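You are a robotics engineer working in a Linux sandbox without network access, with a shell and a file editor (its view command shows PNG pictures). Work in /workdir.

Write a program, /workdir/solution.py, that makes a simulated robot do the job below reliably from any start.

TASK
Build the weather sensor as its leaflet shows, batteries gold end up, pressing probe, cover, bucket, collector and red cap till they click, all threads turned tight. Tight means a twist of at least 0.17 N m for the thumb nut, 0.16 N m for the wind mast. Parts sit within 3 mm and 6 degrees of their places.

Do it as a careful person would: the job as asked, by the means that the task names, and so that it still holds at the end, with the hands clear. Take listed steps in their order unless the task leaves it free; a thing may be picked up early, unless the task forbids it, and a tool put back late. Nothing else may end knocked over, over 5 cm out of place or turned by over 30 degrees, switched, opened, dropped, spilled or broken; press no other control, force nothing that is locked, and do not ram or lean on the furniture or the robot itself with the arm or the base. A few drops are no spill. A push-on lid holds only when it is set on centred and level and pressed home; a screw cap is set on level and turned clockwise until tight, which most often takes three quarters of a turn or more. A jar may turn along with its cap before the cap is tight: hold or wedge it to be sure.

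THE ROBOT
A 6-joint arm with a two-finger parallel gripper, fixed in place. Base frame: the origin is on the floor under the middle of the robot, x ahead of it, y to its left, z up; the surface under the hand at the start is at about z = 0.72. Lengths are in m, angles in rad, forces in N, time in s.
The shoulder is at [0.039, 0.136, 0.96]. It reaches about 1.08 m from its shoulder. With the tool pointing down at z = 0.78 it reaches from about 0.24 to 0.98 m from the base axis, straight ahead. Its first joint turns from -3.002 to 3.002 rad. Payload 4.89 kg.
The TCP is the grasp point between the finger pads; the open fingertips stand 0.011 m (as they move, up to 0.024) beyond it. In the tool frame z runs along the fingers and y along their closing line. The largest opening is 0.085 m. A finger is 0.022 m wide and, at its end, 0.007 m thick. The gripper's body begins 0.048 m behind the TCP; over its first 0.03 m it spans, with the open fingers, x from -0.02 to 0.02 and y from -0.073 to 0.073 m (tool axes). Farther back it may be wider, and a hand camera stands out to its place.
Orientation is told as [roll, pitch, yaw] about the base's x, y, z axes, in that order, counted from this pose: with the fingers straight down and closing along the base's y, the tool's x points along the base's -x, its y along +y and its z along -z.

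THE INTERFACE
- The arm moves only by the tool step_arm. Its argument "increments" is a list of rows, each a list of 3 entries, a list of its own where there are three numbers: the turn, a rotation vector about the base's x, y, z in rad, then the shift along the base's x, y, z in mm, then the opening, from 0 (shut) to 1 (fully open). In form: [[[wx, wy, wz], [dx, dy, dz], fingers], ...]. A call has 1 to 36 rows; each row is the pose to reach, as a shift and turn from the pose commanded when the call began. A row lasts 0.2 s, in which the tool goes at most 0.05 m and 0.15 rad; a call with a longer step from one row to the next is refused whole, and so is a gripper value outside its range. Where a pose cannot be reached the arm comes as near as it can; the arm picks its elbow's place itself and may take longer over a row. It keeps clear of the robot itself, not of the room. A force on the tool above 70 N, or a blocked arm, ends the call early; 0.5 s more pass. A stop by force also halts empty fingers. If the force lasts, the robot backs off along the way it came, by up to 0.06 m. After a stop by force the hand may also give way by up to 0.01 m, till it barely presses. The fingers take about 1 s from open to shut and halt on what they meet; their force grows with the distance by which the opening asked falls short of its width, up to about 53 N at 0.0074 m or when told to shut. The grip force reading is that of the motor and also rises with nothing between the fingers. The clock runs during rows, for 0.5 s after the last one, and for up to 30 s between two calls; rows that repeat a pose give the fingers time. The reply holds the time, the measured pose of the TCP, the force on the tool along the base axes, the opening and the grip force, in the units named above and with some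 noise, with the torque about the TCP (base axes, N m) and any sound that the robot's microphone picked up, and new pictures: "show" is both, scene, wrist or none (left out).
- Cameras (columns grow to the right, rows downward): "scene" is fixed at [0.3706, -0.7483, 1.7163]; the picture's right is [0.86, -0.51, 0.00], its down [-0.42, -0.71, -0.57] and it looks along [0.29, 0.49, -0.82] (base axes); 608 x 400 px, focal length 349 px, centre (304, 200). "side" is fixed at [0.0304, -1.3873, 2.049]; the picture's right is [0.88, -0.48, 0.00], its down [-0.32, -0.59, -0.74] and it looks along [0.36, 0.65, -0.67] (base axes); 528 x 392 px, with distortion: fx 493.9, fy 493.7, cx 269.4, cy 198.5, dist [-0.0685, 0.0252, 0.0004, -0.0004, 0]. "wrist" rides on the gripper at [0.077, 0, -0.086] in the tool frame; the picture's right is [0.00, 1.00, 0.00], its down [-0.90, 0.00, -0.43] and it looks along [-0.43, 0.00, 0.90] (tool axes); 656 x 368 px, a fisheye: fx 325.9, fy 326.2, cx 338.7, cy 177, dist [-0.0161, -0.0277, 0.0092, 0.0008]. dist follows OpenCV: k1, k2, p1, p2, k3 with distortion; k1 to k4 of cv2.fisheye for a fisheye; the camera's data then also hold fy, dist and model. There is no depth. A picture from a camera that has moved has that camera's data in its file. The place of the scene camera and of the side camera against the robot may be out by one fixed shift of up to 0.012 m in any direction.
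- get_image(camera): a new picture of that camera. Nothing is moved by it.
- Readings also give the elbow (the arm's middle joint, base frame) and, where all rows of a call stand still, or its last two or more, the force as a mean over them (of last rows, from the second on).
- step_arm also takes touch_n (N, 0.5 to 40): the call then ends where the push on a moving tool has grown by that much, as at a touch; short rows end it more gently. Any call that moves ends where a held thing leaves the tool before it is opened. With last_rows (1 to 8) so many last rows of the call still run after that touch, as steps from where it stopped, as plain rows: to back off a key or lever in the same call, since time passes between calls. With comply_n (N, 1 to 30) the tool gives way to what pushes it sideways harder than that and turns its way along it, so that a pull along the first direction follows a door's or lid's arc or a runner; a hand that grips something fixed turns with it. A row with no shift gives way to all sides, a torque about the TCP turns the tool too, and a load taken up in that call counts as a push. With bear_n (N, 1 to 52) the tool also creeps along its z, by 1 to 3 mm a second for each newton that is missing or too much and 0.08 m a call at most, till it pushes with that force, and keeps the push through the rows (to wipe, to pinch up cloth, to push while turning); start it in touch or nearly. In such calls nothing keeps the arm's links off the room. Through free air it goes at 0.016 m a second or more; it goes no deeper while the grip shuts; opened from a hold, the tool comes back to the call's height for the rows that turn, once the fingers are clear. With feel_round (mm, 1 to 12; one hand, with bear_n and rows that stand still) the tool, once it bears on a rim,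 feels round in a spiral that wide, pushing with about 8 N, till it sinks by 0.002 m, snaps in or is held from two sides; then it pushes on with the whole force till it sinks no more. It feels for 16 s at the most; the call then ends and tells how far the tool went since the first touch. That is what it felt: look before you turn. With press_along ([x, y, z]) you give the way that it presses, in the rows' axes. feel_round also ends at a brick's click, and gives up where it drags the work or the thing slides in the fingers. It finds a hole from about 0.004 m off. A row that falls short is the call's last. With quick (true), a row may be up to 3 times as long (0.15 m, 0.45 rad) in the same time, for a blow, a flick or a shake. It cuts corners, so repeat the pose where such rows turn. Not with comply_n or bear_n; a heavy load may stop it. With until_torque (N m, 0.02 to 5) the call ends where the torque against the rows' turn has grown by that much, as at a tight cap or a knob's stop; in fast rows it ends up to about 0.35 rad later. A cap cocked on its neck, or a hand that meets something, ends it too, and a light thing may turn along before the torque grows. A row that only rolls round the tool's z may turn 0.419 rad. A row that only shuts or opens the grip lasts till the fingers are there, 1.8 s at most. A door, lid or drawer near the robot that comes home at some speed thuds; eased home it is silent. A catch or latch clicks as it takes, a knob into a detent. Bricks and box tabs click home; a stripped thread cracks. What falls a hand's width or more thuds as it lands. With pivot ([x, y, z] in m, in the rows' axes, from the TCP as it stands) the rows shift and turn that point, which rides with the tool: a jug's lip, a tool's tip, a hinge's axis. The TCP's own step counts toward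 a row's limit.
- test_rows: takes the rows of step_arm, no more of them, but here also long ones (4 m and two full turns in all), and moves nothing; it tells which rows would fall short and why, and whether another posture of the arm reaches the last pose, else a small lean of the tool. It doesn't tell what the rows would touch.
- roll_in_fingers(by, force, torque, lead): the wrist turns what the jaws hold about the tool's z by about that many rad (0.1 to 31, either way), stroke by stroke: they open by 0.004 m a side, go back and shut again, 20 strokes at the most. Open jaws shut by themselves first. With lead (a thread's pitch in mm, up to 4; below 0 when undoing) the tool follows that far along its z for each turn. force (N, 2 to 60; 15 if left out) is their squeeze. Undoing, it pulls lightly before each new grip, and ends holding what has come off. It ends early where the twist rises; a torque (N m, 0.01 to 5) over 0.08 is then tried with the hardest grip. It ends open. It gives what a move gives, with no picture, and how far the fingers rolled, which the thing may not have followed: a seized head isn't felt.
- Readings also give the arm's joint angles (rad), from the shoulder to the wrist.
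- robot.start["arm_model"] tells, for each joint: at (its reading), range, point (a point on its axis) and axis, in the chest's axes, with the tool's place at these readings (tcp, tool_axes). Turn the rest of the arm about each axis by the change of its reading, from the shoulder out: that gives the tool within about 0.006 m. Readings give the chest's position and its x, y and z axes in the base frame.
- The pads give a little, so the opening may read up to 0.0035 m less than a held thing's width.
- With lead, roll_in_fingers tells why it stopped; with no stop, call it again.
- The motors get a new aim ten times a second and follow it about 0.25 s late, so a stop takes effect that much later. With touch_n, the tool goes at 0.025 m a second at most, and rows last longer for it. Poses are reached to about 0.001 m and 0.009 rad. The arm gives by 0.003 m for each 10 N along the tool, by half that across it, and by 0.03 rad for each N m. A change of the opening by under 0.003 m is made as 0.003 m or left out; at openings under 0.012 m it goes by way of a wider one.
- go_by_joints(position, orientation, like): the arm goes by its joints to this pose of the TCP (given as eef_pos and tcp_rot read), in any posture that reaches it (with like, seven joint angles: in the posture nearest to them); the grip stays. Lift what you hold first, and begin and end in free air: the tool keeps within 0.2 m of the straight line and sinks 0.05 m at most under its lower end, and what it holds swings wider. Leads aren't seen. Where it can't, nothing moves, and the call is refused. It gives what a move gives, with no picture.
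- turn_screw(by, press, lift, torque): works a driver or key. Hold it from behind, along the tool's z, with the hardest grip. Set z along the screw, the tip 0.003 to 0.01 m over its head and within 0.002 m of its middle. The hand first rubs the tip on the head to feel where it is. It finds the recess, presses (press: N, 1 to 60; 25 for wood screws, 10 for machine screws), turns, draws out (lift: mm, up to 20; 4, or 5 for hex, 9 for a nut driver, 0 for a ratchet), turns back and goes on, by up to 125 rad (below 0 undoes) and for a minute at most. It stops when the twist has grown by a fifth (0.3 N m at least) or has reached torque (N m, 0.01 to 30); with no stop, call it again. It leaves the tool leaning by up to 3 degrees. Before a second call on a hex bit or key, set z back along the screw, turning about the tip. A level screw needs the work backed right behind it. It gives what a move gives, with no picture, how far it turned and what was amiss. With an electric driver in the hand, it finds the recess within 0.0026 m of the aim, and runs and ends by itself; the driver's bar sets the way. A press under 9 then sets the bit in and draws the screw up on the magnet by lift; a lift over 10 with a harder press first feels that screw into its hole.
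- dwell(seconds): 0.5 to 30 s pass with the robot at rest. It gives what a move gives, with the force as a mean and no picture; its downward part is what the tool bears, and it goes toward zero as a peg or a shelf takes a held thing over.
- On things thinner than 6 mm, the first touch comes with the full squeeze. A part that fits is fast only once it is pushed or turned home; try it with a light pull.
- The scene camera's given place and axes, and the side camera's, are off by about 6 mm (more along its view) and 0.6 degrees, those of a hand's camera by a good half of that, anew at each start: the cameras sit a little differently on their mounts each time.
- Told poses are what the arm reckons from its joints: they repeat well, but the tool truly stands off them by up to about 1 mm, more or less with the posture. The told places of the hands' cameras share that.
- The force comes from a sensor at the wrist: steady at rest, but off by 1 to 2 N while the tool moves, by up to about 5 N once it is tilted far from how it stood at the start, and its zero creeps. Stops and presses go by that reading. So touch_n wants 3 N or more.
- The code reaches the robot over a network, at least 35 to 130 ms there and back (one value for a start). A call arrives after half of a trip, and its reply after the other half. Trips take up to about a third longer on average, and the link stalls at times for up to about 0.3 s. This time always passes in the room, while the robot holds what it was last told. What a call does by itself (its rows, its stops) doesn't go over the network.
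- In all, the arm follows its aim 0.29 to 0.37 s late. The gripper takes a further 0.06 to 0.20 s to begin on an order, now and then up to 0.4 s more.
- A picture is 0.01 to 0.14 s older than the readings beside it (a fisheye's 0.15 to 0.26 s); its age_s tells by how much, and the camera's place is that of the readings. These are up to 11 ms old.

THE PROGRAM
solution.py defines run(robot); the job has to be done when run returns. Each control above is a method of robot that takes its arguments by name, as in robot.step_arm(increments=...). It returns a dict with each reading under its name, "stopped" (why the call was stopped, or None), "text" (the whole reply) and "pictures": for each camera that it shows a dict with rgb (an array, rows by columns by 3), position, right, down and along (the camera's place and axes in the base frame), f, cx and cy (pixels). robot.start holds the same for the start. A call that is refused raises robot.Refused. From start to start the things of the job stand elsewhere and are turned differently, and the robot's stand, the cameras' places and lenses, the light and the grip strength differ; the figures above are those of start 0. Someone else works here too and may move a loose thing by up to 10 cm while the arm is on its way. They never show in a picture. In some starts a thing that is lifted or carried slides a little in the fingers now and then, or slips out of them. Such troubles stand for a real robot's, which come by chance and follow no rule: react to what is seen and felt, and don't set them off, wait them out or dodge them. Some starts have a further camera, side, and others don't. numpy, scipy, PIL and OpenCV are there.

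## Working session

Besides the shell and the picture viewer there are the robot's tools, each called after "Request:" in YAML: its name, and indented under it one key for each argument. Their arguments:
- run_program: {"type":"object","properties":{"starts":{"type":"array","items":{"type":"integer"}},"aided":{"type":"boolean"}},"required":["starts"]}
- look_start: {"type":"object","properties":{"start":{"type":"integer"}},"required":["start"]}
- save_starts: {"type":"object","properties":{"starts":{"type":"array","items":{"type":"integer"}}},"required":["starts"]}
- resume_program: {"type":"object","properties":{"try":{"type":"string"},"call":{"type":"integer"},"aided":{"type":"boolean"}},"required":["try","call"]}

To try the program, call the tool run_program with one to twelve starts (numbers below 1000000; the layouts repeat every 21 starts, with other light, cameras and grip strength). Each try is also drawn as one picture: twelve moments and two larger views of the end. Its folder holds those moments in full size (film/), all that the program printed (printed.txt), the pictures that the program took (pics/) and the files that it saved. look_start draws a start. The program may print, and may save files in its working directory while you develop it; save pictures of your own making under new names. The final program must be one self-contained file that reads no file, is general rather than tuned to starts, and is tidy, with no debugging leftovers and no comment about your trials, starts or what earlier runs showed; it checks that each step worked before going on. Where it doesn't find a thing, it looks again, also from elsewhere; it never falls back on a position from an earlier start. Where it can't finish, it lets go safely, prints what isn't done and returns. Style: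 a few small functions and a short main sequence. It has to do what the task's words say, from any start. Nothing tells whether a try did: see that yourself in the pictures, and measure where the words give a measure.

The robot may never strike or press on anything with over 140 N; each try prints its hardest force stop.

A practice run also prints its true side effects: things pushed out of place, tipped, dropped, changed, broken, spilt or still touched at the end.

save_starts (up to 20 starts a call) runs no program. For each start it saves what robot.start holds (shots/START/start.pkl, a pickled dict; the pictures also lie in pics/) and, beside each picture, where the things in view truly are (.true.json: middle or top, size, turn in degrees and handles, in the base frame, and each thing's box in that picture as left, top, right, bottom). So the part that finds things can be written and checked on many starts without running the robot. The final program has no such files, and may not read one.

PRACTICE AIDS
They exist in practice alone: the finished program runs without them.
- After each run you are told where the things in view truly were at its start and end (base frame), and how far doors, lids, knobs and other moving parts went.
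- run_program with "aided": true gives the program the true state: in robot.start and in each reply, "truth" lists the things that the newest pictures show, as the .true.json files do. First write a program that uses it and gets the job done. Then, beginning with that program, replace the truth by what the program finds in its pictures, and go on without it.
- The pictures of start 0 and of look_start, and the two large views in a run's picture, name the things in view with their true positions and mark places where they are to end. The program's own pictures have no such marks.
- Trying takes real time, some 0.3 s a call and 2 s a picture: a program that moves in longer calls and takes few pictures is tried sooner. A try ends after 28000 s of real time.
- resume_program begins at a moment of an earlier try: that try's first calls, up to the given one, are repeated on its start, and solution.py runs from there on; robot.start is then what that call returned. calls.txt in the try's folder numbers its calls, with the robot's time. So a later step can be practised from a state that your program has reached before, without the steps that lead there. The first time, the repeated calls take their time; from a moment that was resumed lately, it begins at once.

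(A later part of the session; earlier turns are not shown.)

Request:
run_program:
  starts: [99,101,87,82,84,86,88,89,90,92]
  aided: false

```text
start 99: the program ran to its end; ended at 1885 s after 716 calls; force stops 0; side effects: none; picture: runs/025_start99/film.png
truly, at the start (base frame, m): sensor bracket middle [0.68, -0.473, 0.791], turned -139.0 degrees; shield plate middle [0.681, -0.267, 0.728], turned 135.0 degrees; shield plate middle [0.716, -0.164, 0.728], turned -127.0 degrees; shield plate middle [0.891, -0.002, 0.728], turned 56.0 degrees; shield plate middle [0.815, -0.23, 0.728], turned -149.0 degrees; shield plate middle [0.997, -0.151, 0.728], turned -111.0 degrees; solar roof middle [0.916, -0.308, 0.727], turned 59.0 degrees; green battery middle [0.833, -0.471, 0.745], turned -27.0 degrees; green battery middle [0.742, -0.59, 0.745], turned 80.0 degrees; green battery middle [0.467, -0.48, 0.745], turned -114.0 degrees; wind vane middle [0.244, -0.652, 0.733], turned 160.0 degrees; cup rotor middle [0.41, -0.636, 0.742], turned -155.0 degrees; leaf guard middle [0.465, -0.863, 0.733], turned 72.0 degrees; temperature probe middle [0.791, -0.067, 0.728], turned 11.0 degrees; thumb nut middle [0.928, -0.47, 0.728], turned 47.0 degrees; thumb nut middle [0.644, -0.344, 0.728], turned 71.0 degrees
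truly, at the end (base frame, m): sensor bracket middle [0.68, -0.473, 0.791], turned -139.0 degrees; shield plate middle [0.782, -0.385, 0.767], turned -139.0 degrees; shield plate middle [0.783, -0.386, 0.797], turned -139.0 degrees; shield plate middle [0.783, -0.385, 0.812], turned 41.0 degrees; shield plate middle [0.782, -0.386, 0.782], turned -139.0 degrees; shield plate middle [0.783, -0.385, 0.827], turned -139.0 degrees; solar roof middle [0.782, -0.385, 0.842], turned 41.0 degrees; green battery middle [0.707, -0.451, 0.785], turned 44.0 degrees; green battery middle [0.693, -0.434, 0.785], turned 90.0 degrees; green battery middle [0.721, -0.466, 0.785], turned 62.0 degrees; wind vane middle [0.647, -0.502, 0.903], turned -139.0 degrees; cup rotor middle [0.644, -0.506, 0.939], turned -136.0 degrees; leaf guard middle [0.577, -0.561, 0.84], turned 73.0 degrees; temperature probe middle [0.783, -0.385, 0.787], turned -31.0 degrees; thumb nut middle [0.757, -0.407, 0.857], turned 24.0 degrees; thumb nut middle [0.808, -0.363, 0.857], turned 50.0 degrees
built 20/20

start 101: the program ran to its end; ended at 2002 s after 743 calls; force stops 0; side effects: none; picture: runs/025_start101/film.png
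truly, at the start (base frame, m): sensor bracket middle [0.675, -0.463, 0.791], turned -135.0 degrees; shield plate middle [0.636, -0.25, 0.728], turned -124.0 degrees; shield plate middle [0.906, -0.328, 0.728], turned -26.0 degrees; shield plate middle [0.883, -0.001, 0.728], turned 55.0 degrees; shield plate middle [0.754, -0.179, 0.728], turned -106.0 degrees; shield plate middle [0.981, -0.038, 0.728], turned -140.0 degrees; solar roof middle [1.054, -0.116, 0.727], turned 140.0 degrees; green battery middle [0.484, -0.353, 0.745], turned -20.0 degrees; green battery middle [0.474, -0.587, 0.745], turned -156.0 degrees; green battery middle [0.642, -0.379, 0.745], turned -107.0 degrees; wind vane middle [0.27, -0.572, 0.733], turned -129.0 degrees; cup rotor middle [0.379, -0.615, 0.742], turned -140.0 degrees; leaf guard middle [0.319, -0.762, 0.733], turned 23.0 degrees; temperature probe middle [0.776, -0.493, 0.728], turned 142.0 degrees; thumb nut middle [0.457, -0.396, 0.728], turned -129.0 degrees; thumb nut middle [0.769, -0.067, 0.728], turned -143.0 degrees
truly, at the end (base frame, m): sensor bracket middle [0.675, -0.463, 0.791], turned -135.0 degrees; shield plate middle [0.771, -0.368, 0.782], turned 45.0 degrees; shield plate middle [0.771, -0.368, 0.767], turned 45.0 degrees; shield plate middle [0.77, -0.368, 0.812], turned 45.0 degrees; shield plate middle [0.772, -0.367, 0.797], turned 45.0 degrees; shield plate middle [0.77, -0.367, 0.827], turned -135.0 degrees; solar roof middle [0.771, -0.368, 0.842], turned -135.0 degrees; green battery middle [0.686, -0.424, 0.785], turned 9.0 degrees; green battery middle [0.715, -0.452, 0.785], turned 24.0 degrees; green battery middle [0.701, -0.438, 0.785], turned -47.0 degrees; wind vane middle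 [0.644, -0.494, 0.903], turned -135.0 degrees; cup rotor middle [0.641, -0.499, 0.939], turned -132.0 degrees; leaf guard middle [0.579, -0.558, 0.84], turned 56.0 degrees; temperature probe middle [0.771, -0.368, 0.787], turned 150.0 degrees; thumb nut middle [0.747, -0.392, 0.857], turned 100.0 degrees; thumb nut middle [0.795, -0.344, 0.857], turned -178.0 degrees
built 20/20; #307 nut: row 11: SLIP; #581 guard: the guard is not where it was

start 87: the program ran to its end; ended at 1824 s after 674 calls; force stops 1, the hardest at 70 N; side effects: none; picture: runs/025_start87/film.png
truly, at the start (base frame, m): sensor bracket middle [0.706, 0.292, 0.791], turned -89.0 degrees; shield plate middle [0.463, 0.401, 0.728], turned 104.0 degrees; shield plate middle [0.759, 0.769, 0.728], turned -172.0 degrees; shield plate middle [0.572, 0.533, 0.728], turned 52.0 degrees; shield plate middle [0.837, 0.395, 0.728], turned -119.0 degrees; shield plate middle [0.627, 0.789, 0.728], turned -16.0 degrees; solar roof middle [0.723, 0.619, 0.727], turned 2.0 degrees; green battery middle [0.544, 0.217, 0.745], turned 177.0 degrees; green battery middle [0.842, 0.174, 0.745], turned 113.0 degrees; green battery middle [0.597, 0.049, 0.745], turned -107.0 degrees; wind vane middle [0.529, -0.047, 0.733], turned -86.0 degrees; cup rotor middle [0.697, -0.016, 0.742], turned -92.0 degrees; leaf guard middle [0.625, -0.177, 0.733], turned 21.0 degrees; temperature probe middle [0.508, 0.154, 0.728], turned 63.0 degrees; thumb nut middle [0.798, 0.213, 0.728], turned -15.0 degrees; thumb nut middle [0.798, 0.556, 0.728], turned 92.0 degrees
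truly, at the end (base frame, m): sensor bracket middle [0.706, 0.292, 0.791], turned -89.0 degrees; shield plate middle [0.705, 0.428, 0.797], turned 91.0 degrees; shield plate middle [0.704, 0.428, 0.812], turned -89.0 degrees; shield plate middle [0.705, 0.427, 0.782], turned 91.0 degrees; shield plate middle [0.705, 0.427, 0.767], turned -89.0 degrees; shield plate middle [0.705, 0.428, 0.827], turned 91.0 degrees; solar roof middle [0.704, 0.427, 0.842], turned 91.0 degrees; green battery middle [0.707, 0.328, 0.785], turned -137.0 degrees; green battery middle [0.685, 0.326, 0.785], turned 128.0 degrees; green battery middle [0.726, 0.328, 0.785], turned 74.0 degrees; wind vane middle [0.707, 0.248, 0.903], turned -89.0 degrees; cup rotor middle [0.709, 0.243, 0.939], turned -86.0 degrees; leaf guard middle [0.708, 0.157, 0.84], turned 51.0 degrees; thumb nut middle [0.704, 0.461, 0.857], turned -23.0 degrees; thumb nut middle [0.705, 0.393, 0.857], turned 52.0 degrees; battery cover middle [0.706, 0.327, 0.788], turned -89.0 degrees
built 20/20

start 82: the program ran to its end; ended at 1568 s after 564 calls; force stops 0; side effects: none; picture: runs/025_start82/film.png
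truly, at the start (base frame, m): sensor bracket middle [0.534, 0.251, 0.791], turned -45.0 degrees; shield plate middle [0.377, 0.208, 0.728], turned -24.0 degrees; shield plate middle [0.198, 0.357, 0.728], turned -29.0 degrees; shield plate middle [0.059, 0.421, 0.728], turned -89.0 degrees; shield plate middle [0.281, 0.646, 0.728], turned -167.0 degrees; shield plate middle [0.335, 0.497, 0.728], turned 48.0 degrees; solar roof middle [0.569, 0.364, 0.727], turned -49.0 degrees; green battery middle [0.714, 0.254, 0.745], turned 78.0 degrees; green battery middle [0.685, 0.08, 0.745], turned -150.0 degrees; green battery middle [0.852, -0.042, 0.745], turned 123.0 degrees; wind vane middle [0.677, -0.155, 0.733], turned -38.0 degrees; cup rotor middle [0.69, -0.033, 0.742], turned -46.0 degrees; leaf guard middle [0.951, -0.01, 0.733], turned -35.0 degrees; temperature probe middle [0.425, 0.108, 0.728], turned 103.0 degrees; thumb nut middle [0.161, 0.563, 0.728], turned -97.0 degrees; thumb nut middle [0.441, 0.5, 0.728], turned -20.0 degrees
truly, at the end (base frame, m): sensor bracket middle [0.533, 0.25, 0.791], turned -45.0 degrees; shield plate middle [0.437, 0.345, 0.767], turned -45.0 degrees; shield plate middle [0.436, 0.345, 0.797], turned -44.0 degrees; shield plate middle [0.437, 0.345, 0.827], turned 136.0 degrees; shield plate middle [0.437, 0.346, 0.812], turned 135.0 degrees; shield plate middle [0.438, 0.346, 0.782], turned -45.0 degrees; solar roof middle [0.437, 0.345, 0.842], turned -44.0 degrees; green battery middle [0.509, 0.275, 0.785], turned 48.0 degrees; green battery middle [0.493, 0.26, 0.785], turned -88.0 degrees; green battery middle [0.522, 0.29, 0.785], turned -11.0 degrees; wind vane middle [0.565, 0.219, 0.903], turned -44.0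 degrees; cup rotor middle [0.569, 0.217, 0.939], turned -45.0 degrees; leaf guard middle [0.629, 0.155, 0.84], turned -20.0 degrees; temperature probe middle [0.437, 0.345, 0.787], turned 60.0 degrees; thumb nut middle [0.461, 0.321, 0.857], turned -162.0 degrees; thumb nut middle [0.413, 0.369, 0.857], turned -72.0 degrees
built 20/20

start 84: the program ran to its end; ended at 1666 s after 616 calls; force stops 0; side effects: none; picture: runs/025_start84/film.png
truly, at the start (base frame, m): sensor bracket middle [0.755, -0.2, 0.791], turned -90.0 degrees; shield plate middle [0.583, -0.095, 0.728], turned -7.0 degrees; shield plate middle [0.598, 0.089, 0.728], turned -80.0 degrees; shield plate middle [0.531, 0.234, 0.728], turned -78.0 degrees; shield plate middle [0.905, 0.294, 0.728], turned -33.0 degrees; shield plate middle [0.691, 0.215, 0.728], turned -57.0 degrees; solar roof middle [0.779, 0.064, 0.727], turned -154.0 degrees; green battery middle [0.585, -0.008, 0.745], turned 168.0 degrees; green battery middle [0.576, -0.188, 0.745], turned 149.0 degrees; green battery middle [0.624, -0.525, 0.745], turned 175.0 degrees; wind vane middle [0.557, -0.579, 0.733], turned -87.0 degrees; cup rotor middle [0.779, -0.62, 0.742], turned 1.0 degrees; leaf guard middle [0.654, -0.627, 0.733], turned 81.0 degrees; temperature probe middle [0.669, -0.055, 0.728], turned -97.0 degrees; thumb nut middle [0.801, 0.222, 0.728], turned 90.0 degrees; thumb nut middle [0.619, -0.17, 0.728], turned -131.0 degrees
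truly, at the end (base frame, m): sensor bracket middle [0.755, -0.2, 0.791], turned -90.0 degrees; shield plate middle [0.755, -0.065, 0.767], turned -90.0 degrees; shield plate middle [0.755, -0.065, 0.782], turned -90.0 degrees; shield plate middle [0.755, -0.066, 0.812], turned -90.0 degrees; shield plate middle [0.755, -0.066, 0.827], turned -90.0 degrees; shield plate middle [0.755, -0.065, 0.797], turned -90.0 degrees; solar roof middle [0.755, -0.066, 0.842], turned 90.0 degrees; green battery middle [0.734, -0.164, 0.785], turned -162.0 degrees; green battery middle [0.756, -0.166, 0.785], turned 119.0 degrees; green battery middle [0.775, -0.165, 0.785], turned 70.0 degrees; wind vane middle [0.755, -0.245, 0.903], turned -90.0 degrees; cup rotor middle [0.765, -0.229, 0.939], turned 33.0 degrees; leaf guard middle [0.755, -0.336, 0.84], turned 111.0 degrees; temperature probe middle [0.755, -0.065, 0.787], turned 15.0 degrees; thumb nut middle [0.755, -0.099, 0.857], turned 33.0 degrees; thumb nut middle [0.755, -0.031, 0.857], turned -158.0 degrees
built 20/20

start 86: the program ran to its end; ended at 1880 s after 664 calls; force stops 0; side effects: none; picture: runs/025_start86/film.png
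truly, at the start (base frame, m): sensor bracket middle [0.655, -0.2, 0.791], turned -90.0 degrees; shield plate middle [0.533, -0.062, 0.728], turned -84.0 degrees; shield plate middle [0.487, 0.062, 0.728], turned 78.0 degrees; shield plate middle [0.486, 0.173, 0.728], turned -175.0 degrees; shield plate middle [0.732, 0.23, 0.728], turned 171.0 degrees; shield plate middle [0.62, 0.224, 0.728], turned 89.0 degrees; solar roof middle [0.675, 0.051, 0.727], turned 1.0 degrees; green battery middle [0.448, -0.319, 0.745], turned -44.0 degrees; green battery middle [0.477, -0.441, 0.745], turned -16.0 degrees; green battery middle [0.45, -0.205, 0.745], turned 179.0 degrees; wind vane middle [0.465, -0.629, 0.733], turned -96.0 degrees; cup rotor middle [0.574, -0.499, 0.742], turned -81.0 degrees; leaf guard middle [0.604, -0.652, 0.733], turned -135.0 degrees; temperature probe middle [0.575, 0.043, 0.728], turned 125.0 degrees; thumb nut middle [0.488, -0.221, 0.728], turned -92.0 degrees; thumb nut middle [0.785, -0.107, 0.728], turned 21.0 degrees
truly, at the end (base frame, m): sensor bracket middle [0.655, -0.2, 0.791], turned -90.0 degrees; shield plate middle [0.654, -0.065, 0.767], turned -90.0 degrees; shield plate middle [0.654, -0.065, 0.782], turned -90.0 degrees; shield plate middle [0.654, -0.065, 0.812], turned 90.0 degrees; shield plate middle [0.654, -0.065, 0.827], turned 91.0 degrees; shield plate middle [0.654, -0.065, 0.797], turned -90.0 degrees; solar roof middle [0.654, -0.065, 0.842], turned -90.0 degrees; green battery middle [0.634, -0.164, 0.785], turned 30.0 degrees; green battery middle [0.675, -0.165, 0.785], turned -151.0 degrees; green battery middle [0.654, -0.166, 0.785], turned 164.0 degrees; wind vane middle [0.654, -0.244, 0.903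], turned -90.0 degrees; cup rotor middle [0.656, -0.249, 0.939], turned -87.0 degrees; leaf guard middle [0.655, -0.335, 0.84], turned -120.0 degrees; temperature probe middle [0.654, -0.065, 0.787], turned 166.0 degrees; thumb nut middle [0.654, -0.099, 0.857], turned -109.0 degrees; thumb nut middle [0.654, -0.031, 0.857], turned -16.0 degrees
built 20/20; #338 bucket: row 2: SLIP; #418 bucket: the bucket is not where it was

start 88: the program ran to its end; ended at 1887 s after 688 calls; force stops 0; side effects: none; picture: runs/025_start88/film.png
truly, at the start (base frame, m): sensor bracket middle [0.723, -0.07, 0.791], turned -90.0 degrees; shield plate middle [0.569, 0.13, 0.728], turned 161.0 degrees; shield plate middle [0.617, 0.363, 0.728], turned 93.0 degrees; shield plate middle [0.52, 0.386, 0.728], turned -15.0 degrees; shield plate middle [0.732, 0.439, 0.728], turned 50.0 degrees; shield plate middle [0.638, 0.252, 0.728], turned 167.0 degrees; solar roof middle [0.755, 0.257, 0.727], turned 91.0 degrees; green battery middle [0.827, 0.21, 0.745], turned -129.0 degrees; green battery middle [0.828, -0.188, 0.745], turned 124.0 degrees; green battery middle [0.588, -0.545, 0.745], turned -105.0 degrees; wind vane middle [0.525, -0.485, 0.733], turned -92.0 degrees; cup rotor middle [0.624, -0.379, 0.742], turned -106.0 degrees; leaf guard middle [0.793, -0.504, 0.733], turned 127.0 degrees; temperature probe middle [0.591, 0.053, 0.728], turned 41.0 degrees; thumb nut middle [0.833, -0.081, 0.728], turned -94.0 degrees; thumb nut middle [0.613, -0.258, 0.728], turned 37.0 degrees
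truly, at the end (base frame, m): sensor bracket middle [0.723, -0.069, 0.791], turned -89.0 degrees; shield plate middle [0.722, 0.066, 0.767], turned 91.0 degrees; shield plate middle [0.722, 0.065, 0.797], turned -89.0 degrees; shield plate middle [0.721, 0.065, 0.827], turned -89.0 degrees; shield plate middle [0.722, 0.065, 0.812], turned -90.0 degrees; shield plate middle [0.722, 0.065, 0.782], turned 91.0 degrees; solar roof middle [0.722, 0.065, 0.842], turned -89.0 degrees; green battery middle [0.702, -0.035, 0.785], turned -113.0 degrees; green battery middle [0.723, -0.035, 0.785], turned 95.0 degrees; green battery middle [0.743, -0.034, 0.785], turned 151.0 degrees; wind vane middle [0.723, -0.113, 0.903], turned -90.0 degrees; cup rotor middle [0.724, -0.119, 0.939], turned -89.0 degrees; leaf guard middle [0.724, -0.205, 0.84], turned 142.0 degrees; temperature probe middle [0.721, 0.066, 0.787], turned -78.0 degrees; thumb nut middle [0.721, 0.1, 0.857], turned -110.0 degrees; thumb nut middle [0.722, 0.032, 0.857], turned 33.0 degrees
built 20/20; #89 probe: the probe is not where it was; #494 bucket: the bucket is not properly in the fingers

start 89: the program ran to its end; ended at 1743 s after 612 calls; force stops 0; side effects: none; picture: runs/025_start89/film.png
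truly, at the start (base frame, m): sensor bracket middle [0.522, -0.387, 0.791], turned -137.0 degrees; shield plate middle [0.521, -0.204, 0.728], turned 26.0 degrees; shield plate middle [0.578, -0.074, 0.728], turned -140.0 degrees; shield plate middle [0.67, 0.023, 0.728], turned 30.0 degrees; shield plate middle [0.906, -0.054, 0.728], turned 138.0 degrees; shield plate middle [0.756, -0.03, 0.728], turned -123.0 degrees; solar roof middle [0.846, -0.222, 0.727], turned 109.0 degrees; green battery middle [0.326, -0.46, 0.745], turned -136.0 degrees; green battery middle [0.323, -0.365, 0.745], turned -65.0 degrees; green battery middle [0.451, -0.596, 0.745], turned 5.0 degrees; wind vane middle [0.104, -0.629, 0.733], turned -66.0 degrees; cup rotor middle [0.204, -0.552, 0.742], turned -124.0 degrees; leaf guard middle [0.277, -0.672, 0.733], turned 127.0 degrees; temperature probe middle [0.656, -0.193, 0.728], turned 111.0 degrees; thumb nut middle [0.722, -0.139, 0.728], turned -52.0 degrees; thumb nut middle [0.678, -0.109, 0.728], turned 104.0 degrees
truly, at the end (base frame, m): sensor bracket middle [0.522, -0.386, 0.791], turned -137.0 degrees; shield plate middle [0.621, -0.295, 0.767], turned 43.0 degrees; shield plate middle [0.621, -0.295, 0.782], turned -137.0 degrees; shield plate middle [0.621, -0.294, 0.797], turned 43.0 degrees; shield plate middle [0.621, -0.295, 0.812], turned -137.0 degrees; shield plate middle [0.621, -0.295, 0.827], turned -137.0 degrees; solar roof middle [0.621, -0.295, 0.842], turned -137.0 degrees; green battery middle [0.534, -0.347, 0.785], turned -92.0 degrees; green battery middle [0.547, -0.363, 0.785], turned -97.0 degrees; green battery middle [0.562, -0.377, 0.785], turned -162.0 degrees; wind vane middle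 [0.49, -0.417, 0.903], turned -137.0 degrees; cup rotor middle [0.487, -0.421, 0.939], turned -134.0 degrees; leaf guard middle [0.423, -0.478, 0.84], turned 155.0 degrees; temperature probe middle [0.621, -0.294, 0.787], turned -92.0 degrees; thumb nut middle [0.646, -0.271, 0.857], turned -74.0 degrees; thumb nut middle [0.596, -0.318, 0.857], turned 43.0 degrees
built 20/20

start 90: the program ran to its end; ended at 1626 s after 575 calls; force stops 0; side effects: none; picture: runs/025_start90/film.png
truly, at the start (base frame, m): sensor bracket middle [0.608, -0.329, 0.791], turned -134.0 degrees; shield plate middle [0.579, -0.126, 0.728], turned -120.0 degrees; shield plate middle [0.81, 0.019, 0.728], turned -52.0 degrees; shield plate middle [0.875, 0.122, 0.728], turned 106.0 degrees; shield plate middle [0.818, -0.266, 0.728], turned -137.0 degrees; shield plate middle [0.936, 0.036, 0.728], turned 51.0 degrees; solar roof middle [0.948, -0.201, 0.727], turned 20.0 degrees; green battery middle [0.63, -0.428, 0.745], turned 13.0 degrees; green battery middle [0.483, -0.185, 0.745], turned -89.0 degrees; green battery middle [0.608, -0.484, 0.745], turned 112.0 degrees; wind vane middle [0.168, -0.466, 0.733], turned -132.0 degrees; cup rotor middle [0.272, -0.522, 0.742], turned 63.0 degrees; leaf guard middle [0.304, -0.692, 0.733], turned 109.0 degrees; temperature probe middle [0.341, -0.428, 0.728], turned 16.0 degrees; thumb nut middle [0.754, -0.363, 0.728], turned 164.0 degrees; thumb nut middle [0.709, -0.426, 0.728], turned 49.0 degrees
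truly, at the end (base frame, m): sensor bracket middle [0.608, -0.329, 0.791], turned -134.0 degrees; shield plate middle [0.703, -0.233, 0.782], turned -134.0 degrees; shield plate middle [0.703, -0.233, 0.797], turned 46.0 degrees; shield plate middle [0.703, -0.233, 0.827], turned -135.0 degrees; shield plate middle [0.703, -0.233, 0.767], turned -134.0 degrees; shield plate middle [0.703, -0.233, 0.812], turned 46.0 degrees; solar roof middle [0.702, -0.232, 0.842], turned 46.0 degrees; green battery middle [0.633, -0.304, 0.785], turned 74.0 degrees; green battery middle [0.617, -0.291, 0.785], turned -73.0 degrees; green battery middle [0.647, -0.318, 0.785], turned -82.0 degrees; wind vane middle [0.578, -0.361, 0.903], turned -134.0 degrees; cup rotor middle [0.578, -0.344, 0.939], turned 105.0 degrees; leaf guard middle [0.514, -0.426, 0.84], turned 125.0 degrees; temperature probe middle [0.702, -0.233, 0.787], turned -61.0 degrees; thumb nut middle [0.726, -0.208, 0.857], turned 133.0 degrees; thumb nut middle [0.678, -0.257, 0.857], turned 37.0 degrees
built 20/20

start 92: the program ran to its end; ended at 1545 s after 527 calls; force stops 0; side effects: none; picture: runs/025_start92/film.png
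truly, at the start (base frame, m): sensor bracket middle [0.534, 0.251, 0.791], turned -45.0 degrees; shield plate middle [0.332, 0.242, 0.728], turned -57.0 degrees; shield plate middle [0.154, 0.311, 0.728], turned -13.0 degrees; shield plate middle [0.081, 0.434, 0.728], turned 0.0 degrees; shield plate middle [0.404, 0.623, 0.728], turned -165.0 degrees; shield plate middle [0.209, 0.518, 0.728], turned -169.0 degrees; solar roof middle [0.284, 0.421, 0.727], turned 102.0 degrees; green battery middle [0.643, 0.277, 0.745], turned -69.0 degrees; green battery middle [0.706, 0.312, 0.745], turned 72.0 degrees; green battery middle [0.606, 0.312, 0.745], turned -125.0 degrees; wind vane middle [0.766, -0.177, 0.733], turned -120.0 degrees; cup rotor middle [0.69, -0.042, 0.742], turned -50.0 degrees; leaf guard middle [0.943, -0.02, 0.733], turned -98.0 degrees; temperature probe middle [0.405, 0.095, 0.728], turned 117.0 degrees; thumb nut middle [0.555, 0.427, 0.728], turned 135.0 degrees; thumb nut middle [0.43, 0.178, 0.728], turned 162.0 degrees
truly, at the end (base frame, m): sensor bracket middle [0.534, 0.251, 0.791], turned -45.0 degrees; shield plate middle [0.439, 0.346, 0.767], turned -45.0 degrees; shield plate middle [0.438, 0.346, 0.797], turned -45.0 degrees; shield plate middle [0.439, 0.347, 0.827], turned -45.0 degrees; shield plate middle [0.439, 0.347, 0.782], turned 135.0 degrees; shield plate middle [0.438, 0.346, 0.812], turned 135.0 degrees; solar roof middle [0.438, 0.346, 0.842], turned -45.0 degrees; green battery middle [0.494, 0.262, 0.785], turned -24.0 degrees; green battery middle [0.523, 0.29, 0.785], turned -93.0 degrees; green battery middle [0.51, 0.276, 0.785], turned -156.0 degrees; wind vane middle [0.565, 0.22, 0.903], turned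 -45.0 degrees; cup rotor middle [0.569, 0.217, 0.939], turned -42.0 degrees; leaf guard middle [0.629, 0.155, 0.84], turned -83.0 degrees; temperature probe middle [0.438, 0.346, 0.787], turned -150.0 degrees; thumb nut middle [0.414, 0.37, 0.857], turned 122.0 degrees; thumb nut middle [0.462, 0.322, 0.857], turned 164.0 degrees
built 20/20
```

```bash
cd /workdir && for s in 99 101 87 82 84 86 88 89 90 92; do echo "--- $s"; grep -E '^!!|^ drag|^ clearing|^ seek|^ resume|REFUSED|Traceback' runs/025_start$s/trace.txt | cut -c1-200; done; grep -n -i -E 'force|blocked' runs/025_start87/trace.txt | cut -c1-400 | head -20
```

```text
--- 99
 drag plate (994.3,-150.2,37.9) [170.9, 30.0, 180.0] [-39.   6.]
 drag mast (1045.1,-312.6,51.3) [132.2, 42.0, -180.0] [-67.  21.]
 drag mast (1040.3,-311.7,51.3) [132.1, 42.0, 180.0] [-67.  21.]
 drag mast (1033.6,-314.5,52.4) [172.1, 30.0, 180.0] [-67.  21.]
 drag mast (1003.9,-305.0,52.4) [162.1, 30.0, 180.0] [-38.  12.]
--- 101
!! nut: stopped in row 11: the held thing left the tool; the commanded pose is now the measured one
!! guard: the guard is not where it was
--- 87
 drag probe (517.1,151.9,42.0) [-101.8, 20.0, 180.0] [-12.  38.]
 drag probe (514.4,154.3,41.9) [178.6, 30.0, 180.0] [-13.  38.]
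 drag plate (755.2,765.6,37.1) [-142.3, 36.0, -180.0] [-27. -30.]
 drag plate (625.0,786.4,37.5) [-125.7, 30.0, -180.0] [-23. -32.]
--- 82
--- 84
--- 86
!! bucket: stopped in row 2: the held thing left the tool; the commanded pose is now the measured one
!! bucket: the bucket is not where it was
--- 88
!! probe: the probe is not where it was
!! bucket: the bucket is not properly in the fingers
 resume bucket
--- 89
 drag plate (753.0,-29.5,37.9) [177.6, 30.0, 180.0] [-40.   2.]
--- 90
--- 92
308:  #322 tighten<fasten {'by': 31, 'force': 15, 'torque': 0.25, 'lead': 1.0} t=757 (704.1,461.1,160.0) F=[-1.0, 0.2, 0.2] Tz=0.0 w=35.2 g=0 fingers rolled: 18.5 strokes: 7
309:  #323 tighten<fasten {'by': 31, 'force': 15, 'torque': 0.25, 'lead': 1.0} t=821 (704.3,461.4,156.6) F=[-0.6, 0.0, -0.3] Tz=-0.02 w=35.2 g=0 fingers rolled: 15.708 strokes: 6
310:  #324 tighten<fasten {'by': 31, 'force': 15, 'torque': 0.25, 'lead': 1.0} t=857 (703.6,460.9,155.9) F=[-0.5, -0.3, -0.1] Tz=0.0 w=35.2 g=0 fingers rolled: 4.154 strokes: 4 stopped: the twist at the wrist rose to the torque asked for
354:  #362 tighten<fasten {'by': 31, 'force': 15, 'torque': 0.25, 'lead': 1.0} t=988 (705.2,393.4,158.8) F=[-1.1, -0.3, -0.2] Tz=0.01 w=35.2 g=0 fingers rolled: 18.326 strokes: 7
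355:  #363 tighten<fasten {'by': 31, 'force': 15, 'torque': 0.25, 'lead': 1.0} t=1051 (704.9,393.2,156.8) F=[-1.2, 0.4, 0.1] Tz=0.01 w=35.2 g=0 fingers rolled: 15.708 strokes: 6
356:  #364 tighten<fasten {'by': 31, 'force': 15, 'torque': 0.25, 'lead': 1.0} t=1087 (704.9,393.2,156.5) F=[-0.9, -0.3, -0.1] Tz=0.01 w=34.8 g=0 fingers rolled: 3.962 strokes: 4 stopped: the twist at the wrist rose to the torque asked for
560:  #538 press<press_with_fingertips {'bear_n': 40} t=1439 (708.2,157.6,138.5) F=[-3.4, 0.5, 14.1] Tz=-0.03 w=77.2 g=7 heard: snap stopped in row 6: the force on the tool passed its limit at 70 N (the readings are from after the stop)
650:  #620 tighten<fasten {'by': 31, 'force': 15, 'torque': 0.22, 'lead': 1.5} t=1665 (707.0,254.9,208.5) F=[-1.0, 0.0, 0.3] Tz=-0.01 w=18.8 g=0 fingers rolled: 12.217 strokes: 9
651:  #621 tighten<fasten {'by': 31, 'force': 15, 'torque': 0.22, 'lead': 1.5} t=1725 (707.4,255.1,205.7) F=[-0.9, 0.0, -0.1] Tz=0.0 w=18.4 g=0 fingers rolled: 11.589 strokes: 6 stopped: the twist at the wrist rose to the torque asked for
```

```bash
cd /workdir && sed -n 535,575p runs/025_start87/trace.txt | cut -c1-260; echo; grep -h 'press<' runs/025_start*/trace.txt runs/024_start*/trace.txt | grep fingertips | cut -c1-220
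```

```text
  #519 seize<pick  t=1408 (874.8,-19.2,120.7) F=[-0.7, 0.3, 0.4] Tz=0.02 w=23.6 g=0
  #520 seize<pick {'touch_n': 5} t=1410 (874.7,-19.0,95.9) F=[-0.5, -0.2, 0.5] Tz=0.02 w=23.6 g=0
  #521 seize<pick  t=1412 (874.7,-19.0,96.0) F=[-0.7, -0.6, 0.2] Tz=0.02 w=4.0 g=42
  fit seize collector q=0.86 moved [-0.5, 0.7, -0.0, 0.0, 0.0, -0.0] pic 157
  #523 pick<fetch  t=1414 (874.4,-19.1,117.8) F=[-0.7, 0.3, -1.1] Tz=-0.02 w=4.0 g=42
  low_route (12, [112, 112, 117, 157, 184, 184])
  fit measure_held collector q=0.67 moved [-0.1, -0.1, 0.1, 0.0, 0.0, 0.0] pic 158
  fit measure_held collector q=0.81 moved [-0.3, -0.1, 0.7, 0.1, -0.4, 0.0] pic 158
  fit measure_held collector q=0.82 moved [-0.2, -0.1, -3.3, 0.0, -0.3, 0.0] pic 158
  fit measure_held collector q=0.81 moved [-0.2, 0.0, -7.2, -0.0, -0.3, -0.0] pic 158
  fit measure_held collector q=0.33 moved [-2.7, 0.6, -0.6, -0.1, -0.8, -0.0] pic 158
  fit insert bracket q=0.89 moved [1.1, 0.1, 0.0, 0.0, 0.0, -0.3] pic 158
  #526 line_up<insert {'touch_n': 8} t=1420 (709.2,116.2,167.4) F=[-0.8, 0.1, -0.9] Tz=0.01 w=4.0 g=42
  #527 line_up<insert  t=1421 (709.8,116.6,167.2) F=[-0.7, -0.4, -0.5] Tz=-0.01 w=4.0 g=43
  #528 line_up<insert  t=1422 (708.9,116.1,167.9) F=[-0.4, 0.3, -0.6] Tz=-0.01 w=4.0 g=42
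  #529 line_up<insert  t=1424 (709.5,116.2,167.5) F=[-0.4, -0.3, -0.7] Tz=0.01 w=4.0 g=42
  #530 line_up<insert  t=1425 (709.3,116.0,167.8) F=[-0.5, 0.1, -0.6] Tz=-0.01 w=4.0 g=42
  #531 slide_home<insert {'touch_n': 5} t=1427 (709.5,116.1,137.4) F=[-0.7, 0.3, 1.2] Tz=0.0 w=4.0 g=42 stopped in row 10: TOUCH
   foot True [0.2, 0.2, 0.8, 0.1, 0.1, 0.1]
  #532 release<fasten  t=1429 (709.5,116.1,137.4) F=[-0.5, 0.3, 0.2] Tz=-0.01 w=12.0 g=0
  #533 release<fasten  t=1430 (709.6,116.1,187.8) F=[-1.2, -0.2, -0.3] Tz=-0.03 w=12.0 g=0
  #534 press_with_fingertips<fasten  t=1432 (708.2,157.1,160.0) F=[-0.3, -0.4, -0.1] Tz=0.0 w=75.2 g=0
  #535 press_with_fingertips<fasten  t=1433 (708.2,157.0,160.0) F=[-0.5, -0.5, 0.3] Tz=0.0 w=75.2 g=0
  #536 press_with_fingertips<fasten {'touch_n': 5} t=1435 (708.1,157.1,140.8) F=[-0.4, -0.3, 1.2] Tz=-0.03 w=75.2 g=0 stopped in row 7: TOUCH
  #537 press<press_with_fingertips {'bear_n': 25} t=1437 (708.6,157.1,140.5) F=[-4.9, 0.9, 25.5] Tz=-0.01 w=74.8 g=13
  #538 press<press_with_fingertips {'bear_n': 40} t=1439 (708.2,157.6,138.5) F=[-3.4, 0.5, 14.1] Tz=-0.03 w=77.2 g=7 heard: snap stopped in row 6: the force on the tool passed its limit at 70 N (the readings are from after the stop)
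  #539 press_with_fingertips<fasten  t=1440 (708.7,156.9,170.8) F=[-1.2, 0.1, -0.2] Tz=-0.04 w=74.8 g=0 stopped in row 3: the held thing left the tool
  fit confirm collector q=0.90 moved [-0.6, 0.1, -0.0, -0.1, -0.1, 0.0] pic 159
== 15 guard at call 540 real 2649s cpu 173s rss 461
 pick guard r=0.592 up=1 lean=0 open=34 hold=14
  fit approach guard q=0.93 moved [0.6, -0.0, 0.0, 0.0, 0.0, 0.0] pic 160
  #543 seize<pick  t=1446 (625.7,-176.8,61.2) F=[-0.8, 0.2, -0.4] Tz=0.02 w=34.0 g=0
  #544 seize<pick {'touch_n': 5} t=1448 (626.0,-176.8,36.0) F=[-0.8, 0.1, 0.1] Tz=-0.01 w=34.0 g=0
  #545 seize<pick  t=1450 (625.9,-176.7,36.0) F=[-1.1, -0.3, 0.2] Tz=0.01 w=14.0 g=46
  fit seize guard q=0.90 moved [-0.1, 0.3, -0.0, -0.0, 0.0, 0.0] pic 161
  #547 pick<fetch  t=1452 (625.5,-176.5,57.8) F=[-0.8, 0.1, -0.8] Tz=-0.03 w=14.0 g=46
  low_route (21, [52, 52, 52, 71, 84, 71, 94, 141, 180, 180, 182])
  fit measure_held guard q=0.78 moved [-0.0, -0.0, -0.1, 0.0, 0.1, -0.0] pic 162
  fit measure_held guard q=0.78 moved [0.0, -0.0, -0.2, -0.1, 0.3, -0.0] pic 162
  fit measure_held guard q=0.77 moved [0.0, -0.0, -4.1, -0.1, 0.2, -0.0] pic 162
  fit measure_held guard q=0.77 moved [0.0, -0.0, -8.1, -0.1, 0.2, -0.0] pic 162

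  #577 press<press_with_fingertips {'bear_n': 25} t=1530 (580.6,-559.0,138.8) F=[-1.9, 5.5, 25.8] Tz=-0.02 w=75.2 g=12 heard: snap
  #433 press<press_with_fingertips {'bear_n': 25} t=1211 (629.8,151.2,136.5) F=[-1.9, -9.7, 17.9] Tz=-0.11 w=74.8 g=9 heard: snap
  #442 press<press_with_fingertips {'bear_n': 25} t=1217 (756.7,-335.8,140.0) F=[-3.1, 2.2, 25.6] Tz=0.01 w=74.8 g=12
  #443 press<press_with_fingertips {'bear_n': 40} t=1220 (756.0,-334.9,138.0) F=[-9.9, 5.6, 49.6] Tz=0.01 w=76.8 g=28 heard: snap
  #527 press<press_with_fingertips {'bear_n': 25} t=1487 (658.1,-331.0,135.5) F=[4.7, 6.7, 18.7] Tz=0.03 w=75.6 g=10 heard: snap
  #537 press<press_with_fingertips {'bear_n': 25} t=1437 (708.6,157.1,140.5) F=[-4.9, 0.9, 25.5] Tz=-0.01 w=74.8 g=13
  #538 press<press_with_fingertips {'bear_n': 40} t=1439 (708.2,157.6,138.5) F=[-3.4, 0.5, 14.1] Tz=-0.03 w=77.2 g=7 heard: snap stopped in row 6: the force on the tool passed its limit at 70 N (the readings are from aft
  #567 press<press_with_fingertips {'bear_n': 25} t=1525 (722.4,-209.4,136.3) F=[-7.9, -9.2, 22.8] Tz=0.01 w=76.9 g=14
  #568 press<press_with_fingertips {'bear_n': 40} t=1527 (721.5,-210.5,134.7) F=[-15.5, -10.4, 39.5] Tz=0.04 w=78.5 g=22 heard: snap
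  #483 press<press_with_fingertips {'bear_n': 25} t=1368 (422.8,-479.2,139.4) F=[-5.2, 4.9, 24.6] Tz=0.02 w=74.2 g=11 heard: snap
  #449 press<press_with_fingertips {'bear_n': 25} t=1276 (517.9,-424.5,136.4) F=[7.0, 6.8, 19.7] Tz=0.14 w=74.8 g=11 heard: snap
  #405 press<press_with_fingertips {'bear_n': 25} t=1176 (629.1,155.3,139.6) F=[-8.0, 0.3, 24.9] Tz=-0.01 w=74.4 g=11 heard: snap
  #482 press<press_with_fingertips {'bear_n': 25} t=1294 (578.6,-562.8,140.4) F=[-1.1, 2.7, 24.9] Tz=0.0 w=74.8 g=12
  #483 press<press_with_fingertips {'bear_n': 40} t=1296 (577.9,-562.7,138.5) F=[-6.6, 8.7, 40.5] Tz=-0.01 w=76.4 g=20 heard: snap
  #701 press<press_with_fingertips {'bear_n': 25} t=1863 (576.1,-492.1,135.9) F=[-9.8, -3.4, 22.3] Tz=-0.18 w=75.7 g=12 heard: snap
  #745 press<press_with_fingertips {'bear_n': 25} t=2061 (709.0,157.4,139.7) F=[-4.1, -0.7, 24.2] Tz=-0.03 w=74.0 g=11 heard: snap
  #505 press<press_with_fingertips {'bear_n': 25} t=1333 (647.8,-425.6,140.6) F=[-0.9, 1.5, 24.4] Tz=-0.03 w=74.8 g=12
  #506 press<press_with_fingertips {'bear_n': 40} t=1336 (647.1,-426.5,136.7) F=[-8.1, 5.3, 42.0] Tz=-0.02 w=80.0 g=22 heard: snap
  #511 press<press_with_fingertips {'bear_n': 25} t=1378 (694.9,110.5,137.7) F=[-4.2, 0.6, 21.3] Tz=0.02 w=75.9 g=10 heard: snap
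  #561 press<press_with_fingertips {'bear_n': 25} t=1516 (646.4,-419.9,138.6) F=[-7.3, -3.5, 19.8] Tz=-0.06 w=74.0 g=9 heard: snap
  #503 press<press_with_fingertips {'bear_n': 25} t=1395 (706.5,-182.7,136.4) F=[0.4, 8.1, 16.7] Tz=0.12 w=75.2 g=8 heard: snap
  #399 press<press_with_fingertips {'bear_n': 25} t=1156 (630.1,80.9,137.9) F=[-1.4, -8.7, 22.3] Tz=0.01 w=75.7 g=10
  #400 press<press_with_fingertips {'bear_n': 40} t=1158 (629.6,79.0,134.4) F=[-5.6, -14.8, 40.1] Tz=0.05 w=79.1 g=23 heard: snap
  #1135 press<press_with_fingertips {'bear_n': 25} t=3002 (578.1,-561.5,140.7) F=[0.6, 1.1, 23.7] Tz=0.03 w=73.8 g=10
  #1136 press<press_with_fingertips {'bear_n': 40} t=3005 (581.6,-557.7,134.4) F=[8.3, 12.9, 35.8] Tz=0.06 w=79.4 g=21 heard: snap
  #474 press<press_with_fingertips {'bear_n': 25} t=1294 (583.6,-486.3,136.0) F=[5.7, 6.8, 19.0] Tz=0.05 w=77.9 g=7 heard: snap
```

```bash
cd /workdir && grep -n -B22 -A40 'bucket is not properly' runs/025_start88/trace.txt | cut -c1-230 | grep -v matches; echo ------; grep -n -B8 -A8 'probe is not where' runs/025_start88/trace.txt | cut -c1-230
```

```text
474-  set_down bucket (560.0,40.0,-0.2) [17.9, 0.0, 0.0]
475-  low_route (14, [50, 47, 50, 51, 51, 48, 44])
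476-  fit measure_held bucket q=0.80 moved [-0.2, 0.0, 0.0, -0.0, -0.1, 0.1] pic 148
477-  fit measure_held bucket q=0.88 moved [-0.5, 0.2, 0.3, -0.0, -0.4, 0.1] pic 148
478-  fit measure_held bucket q=0.87 moved [-3.5, 0.2, -2.1, -0.0, 0.1, 0.2] pic 148
479-  fit measure_held bucket q=0.05 moved [-0.1, 0.2, 1.2, -0.0, -0.8, 0.6] pic 148
480-  fit measure_held bucket q=0.04 moved [-1.2, 0.2, 0.4, -0.0, -0.8, 0.3] pic 148
481-  #473 set_down<relocate  t=1314 (556.2,52.3,30.6) F=[-3.0, 1.2, 1.2] Tz=0.31 w=52.0 g=58
482-  #474 set_down<relocate {'touch_n': 3} t=1316 (556.2,52.0,22.7) F=[-3.4, 1.2, 1.0] Tz=0.33 w=52.0 g=58 stopped in row 7: TOUCH
483-  #475 release<set_down  t=1318 (556.2,52.0,22.7) F=[-2.7, 1.3, 0.9] Tz=0.26 w=71.6 g=0
484-  #476 release<set_down  t=1319 (544.0,88.7,54.2) F=[-3.2, 1.0, 0.8] Tz=0.31 w=71.6 g=0
486-  inspected bucket [560.0, 40.0, 734.0] [0.0, 0.0, 1.0] pic 152 []
487- pick bucket r=0.502 up=1 lean=0 open=42 hold=22
488-  fit approach bucket q=0.76 moved [-0.5, 0.3, 0.0, 0.0, 0.0, -0.5] pic 153
489-  #488 seize<pick  t=1351 (559.7,41.8,60.7) F=[0.1, -0.7, 0.1] Tz=0.04 w=41.9 g=0
490-  #489 seize<pick {'touch_n': 5} t=1353 (559.8,41.1,35.7) F=[0.5, -0.4, 0.1] Tz=0.02 w=41.9 g=0
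491-  #490 seize<pick  t=1355 (559.7,41.1,35.8) F=[0.7, -0.8, 0.3] Tz=0.02 w=22.0 g=60
492-  fit seize bucket q=0.71 moved [-0.4, 0.8, 0.0, 0.0, -0.0, 0.0] pic 154
493-  #492 pick<fetch  t=1357 (559.4,40.8,58.2) F=[0.0, -0.6, -1.0] Tz=0.0 w=22.0 g=59
494-  low_route (15, [52, 52, 76, 92, 92, 100, 100, 105])
495-  #494 look<insert  t=1362 (723.6,-203.6,104.7) F=[0.4, 0.1, -0.8] Tz=0.0 w=0.0 g=26 stopped in row 1: the held thing left the tool
496:!! bucket: the bucket is not properly in the fingers
497-  #495 let_go<complete  t=1363 (723.6,-203.6,104.7) F=[0.0, 0.1, -0.1] Tz=0.0 w=30.1 g=0
498-  #496 let_go<complete  t=1365 (722.8,-203.1,154.9) F=[-0.3, -0.7, -0.2] Tz=0.0 w=30.1 g=0
500-  fit find_bracket bracket q=0.86 moved [-0.0, -0.0, 0.0, 0.0, 0.0, 0.0] pic 171 mount [ 84.1   3.  -91.5]
512-  on_seat bucket 1.04 [-0.0, -0.4, 1.5, -1.5, -0.7, -1.1] pic 175
513- resume bucket
514- pick bucket r=0.695 up=1 lean=0 open=30 hold=22
515-  fit approach bucket q=0.47 moved [-0.4, -0.3, 0.0, 0.0, 0.0, 0.5] pic 176
516-  #540 seize<resume  t=1477 (724.0,-204.8,102.1) F=[0.1, -1.8, -0.2] Tz=0.02 w=29.5 g=0
517-  #541 seize<resume {'touch_n': 5} t=1479 (724.1,-204.8,77.5) F=[0.1, -1.1, -0.2] Tz=0.03 w=29.5 g=0
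518-  #542 seize<resume  t=1481 (724.1,-204.8,77.6) F=[0.3, -0.8, -0.1] Tz=0.02 w=22.0 g=60
519-  fit seize bucket q=0.39 moved [0.3, -0.2, 0.0, 0.0, 0.0, -0.2] pic 177
520-  #544 slide_home<resume {'touch_n': 5} t=1483 (724.1,-204.7,77.6) F=[0.1, -0.7, 0.2] Tz=0.02 w=22.0 g=60 stopped in row 2: TOUCH
521-   foot True [-0.7, -0.0, 1.5, -0.0, 0.0, 0.7]
522-  #545 press<fasten {'bear_n': 25} t=1485 (724.4,-204.8,77.3) F=[-5.8, 2.3, 25.9] Tz=-0.11 w=22.0 g=60
523-  #546 press<fasten {'bear_n': 40} t=1488 (724.2,-204.2,76.2) F=[-11.0, 4.4, 41.0] Tz=-0.17 w=22.0 g=60 heard: snap
524-  #547 release<fasten  t=1490 (724.2,-204.2,76.2) F=[0.1, -1.3, -0.4] Tz=0.02 w=30.4 g=0
525-  #548 release<fasten  t=1491 (723.5,-204.7,107.3) F=[0.2, -0.9, -0.7] Tz=0.01 w=30.4 g=0
526-  fit confirm bucket q=0.67 moved [-0.4, 1.5, 2.6, 1.7, 1.2, 0.9] pic 178
527-== 14 collector at call 549 real 2794s cpu 278s rss 460
528- pick collector r=0.861 up=1 lean=0 open=24 hold=4
529-  fit approach collector q=0.94 moved [-0.2, 0.4, 0.0, 0.0, 0.0, 0.0] pic 179
530-  #552 seize<pick  t=1498 (861.3,-327.5,120.1) F=[0.3, -1.7, 0.0] Tz=0.01 w=23.6 g=0
531-  #553 seize<pick {'touch_n': 5} t=1500 (861.2,-327.7,95.7) F=[0.5, -1.3, -0.1] Tz=0.02 w=23.6 g=0
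532-  #554 seize<pick  t=1502 (861.2,-327.7,95.7) F=[0.5, -1.4, -0.1] Tz=0.01 w=3.6 g=55
533-  fit seize collector q=0.79 moved [-0.3, 0.9, 0.0, -0.0, -0.0, -0.0] pic 180
534-  #556 pick<fetch  t=1504 (861.3,-327.7,117.6) F=[0.3, -1.5, -1.8] Tz=0.01 w=3.6 g=56
535-  low_route (10, [112, 135, 158, 183, 184])
536-  fit measure_held collector q=0.88 moved [0.1, 0.1, 0.2, -0.0, -0.1, 0.0] pic 181
------
39-  #75 set_down<relocate  t=183 (601.0,496.4,32.6) F=[0.2, -0.3, 0.3] Tz=0.02 w=16.0 g=59
40-  #76 set_down<relocate {'touch_n': 3} t=186 (601.0,496.5,25.0) F=[0.5, -0.4, 0.6] Tz=0.02 w=16.0 g=60 stopped in row 7: TOUCH
41-  #77 release<set_down  t=187 (601.0,496.5,25.0) F=[0.1, -0.4, 0.4] Tz=0.03 w=36.0 g=0
42-  #78 release<set_down  t=188 (601.2,496.3,75.0) F=[0.1, -0.8, -0.3] Tz=0.02 w=36.0 g=0
43-  matches probe [('', 0.88, 602, 501, 0), ('', 0.0, 612, 458, 0), ('', -0.01, 622, 499, 0), ('', -0.08, 583, 486, 0), ('', -0.17, 583, 468, 0), ('', -0.23, 631, 469, 0)]
44-  inspected probe [602.0, 501.0, 728.0] [-0.19, 0.98, 0.0] pic 37 []
45- pick probe r=0.738 up=0 lean=40 open=36 hold=15.9
46-  fit approach probe q=0.00 moved [0.0, 0.0, 0.0, 0.0, 0.0, 0.0] pic 38
47:!! probe: the probe is not where it was
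48-  #90 let_go<complete  t=220 (588.6,570.4,103.0) F=[-2.3, 1.0, 0.8] Tz=0.2 w=35.6 g=0
49-  matches bracket [('', 1.62, 724, -50, 1)]
50-  fit find_bracket bracket q=0.89 moved [0.1, 0.1, 0.0, 0.0, 0.0, -0.0] pic 56 mount [ 84.1   3.  -91.5]
51-  matches leaflet [('', 1.59, 961, -8, 1)]
52-  matches collector [('', 1.57, 840, -364, 1)]
53-  matches plate [('r', 1.64, 756, 258, 1), ('p', 1.55, 570, 130, 1), ('p', 1.54, 638, 253, 1), ('p', 1.48, 617, 364, 1), ('p', 1.46, 520, 386, 1), ('p', 1.41, 733, 440, 1)]
54-  matches mast [('', 1.59, 552, 234, 0)]
55-  matches cover [('', 1.46, 526, -233, 0)]
```

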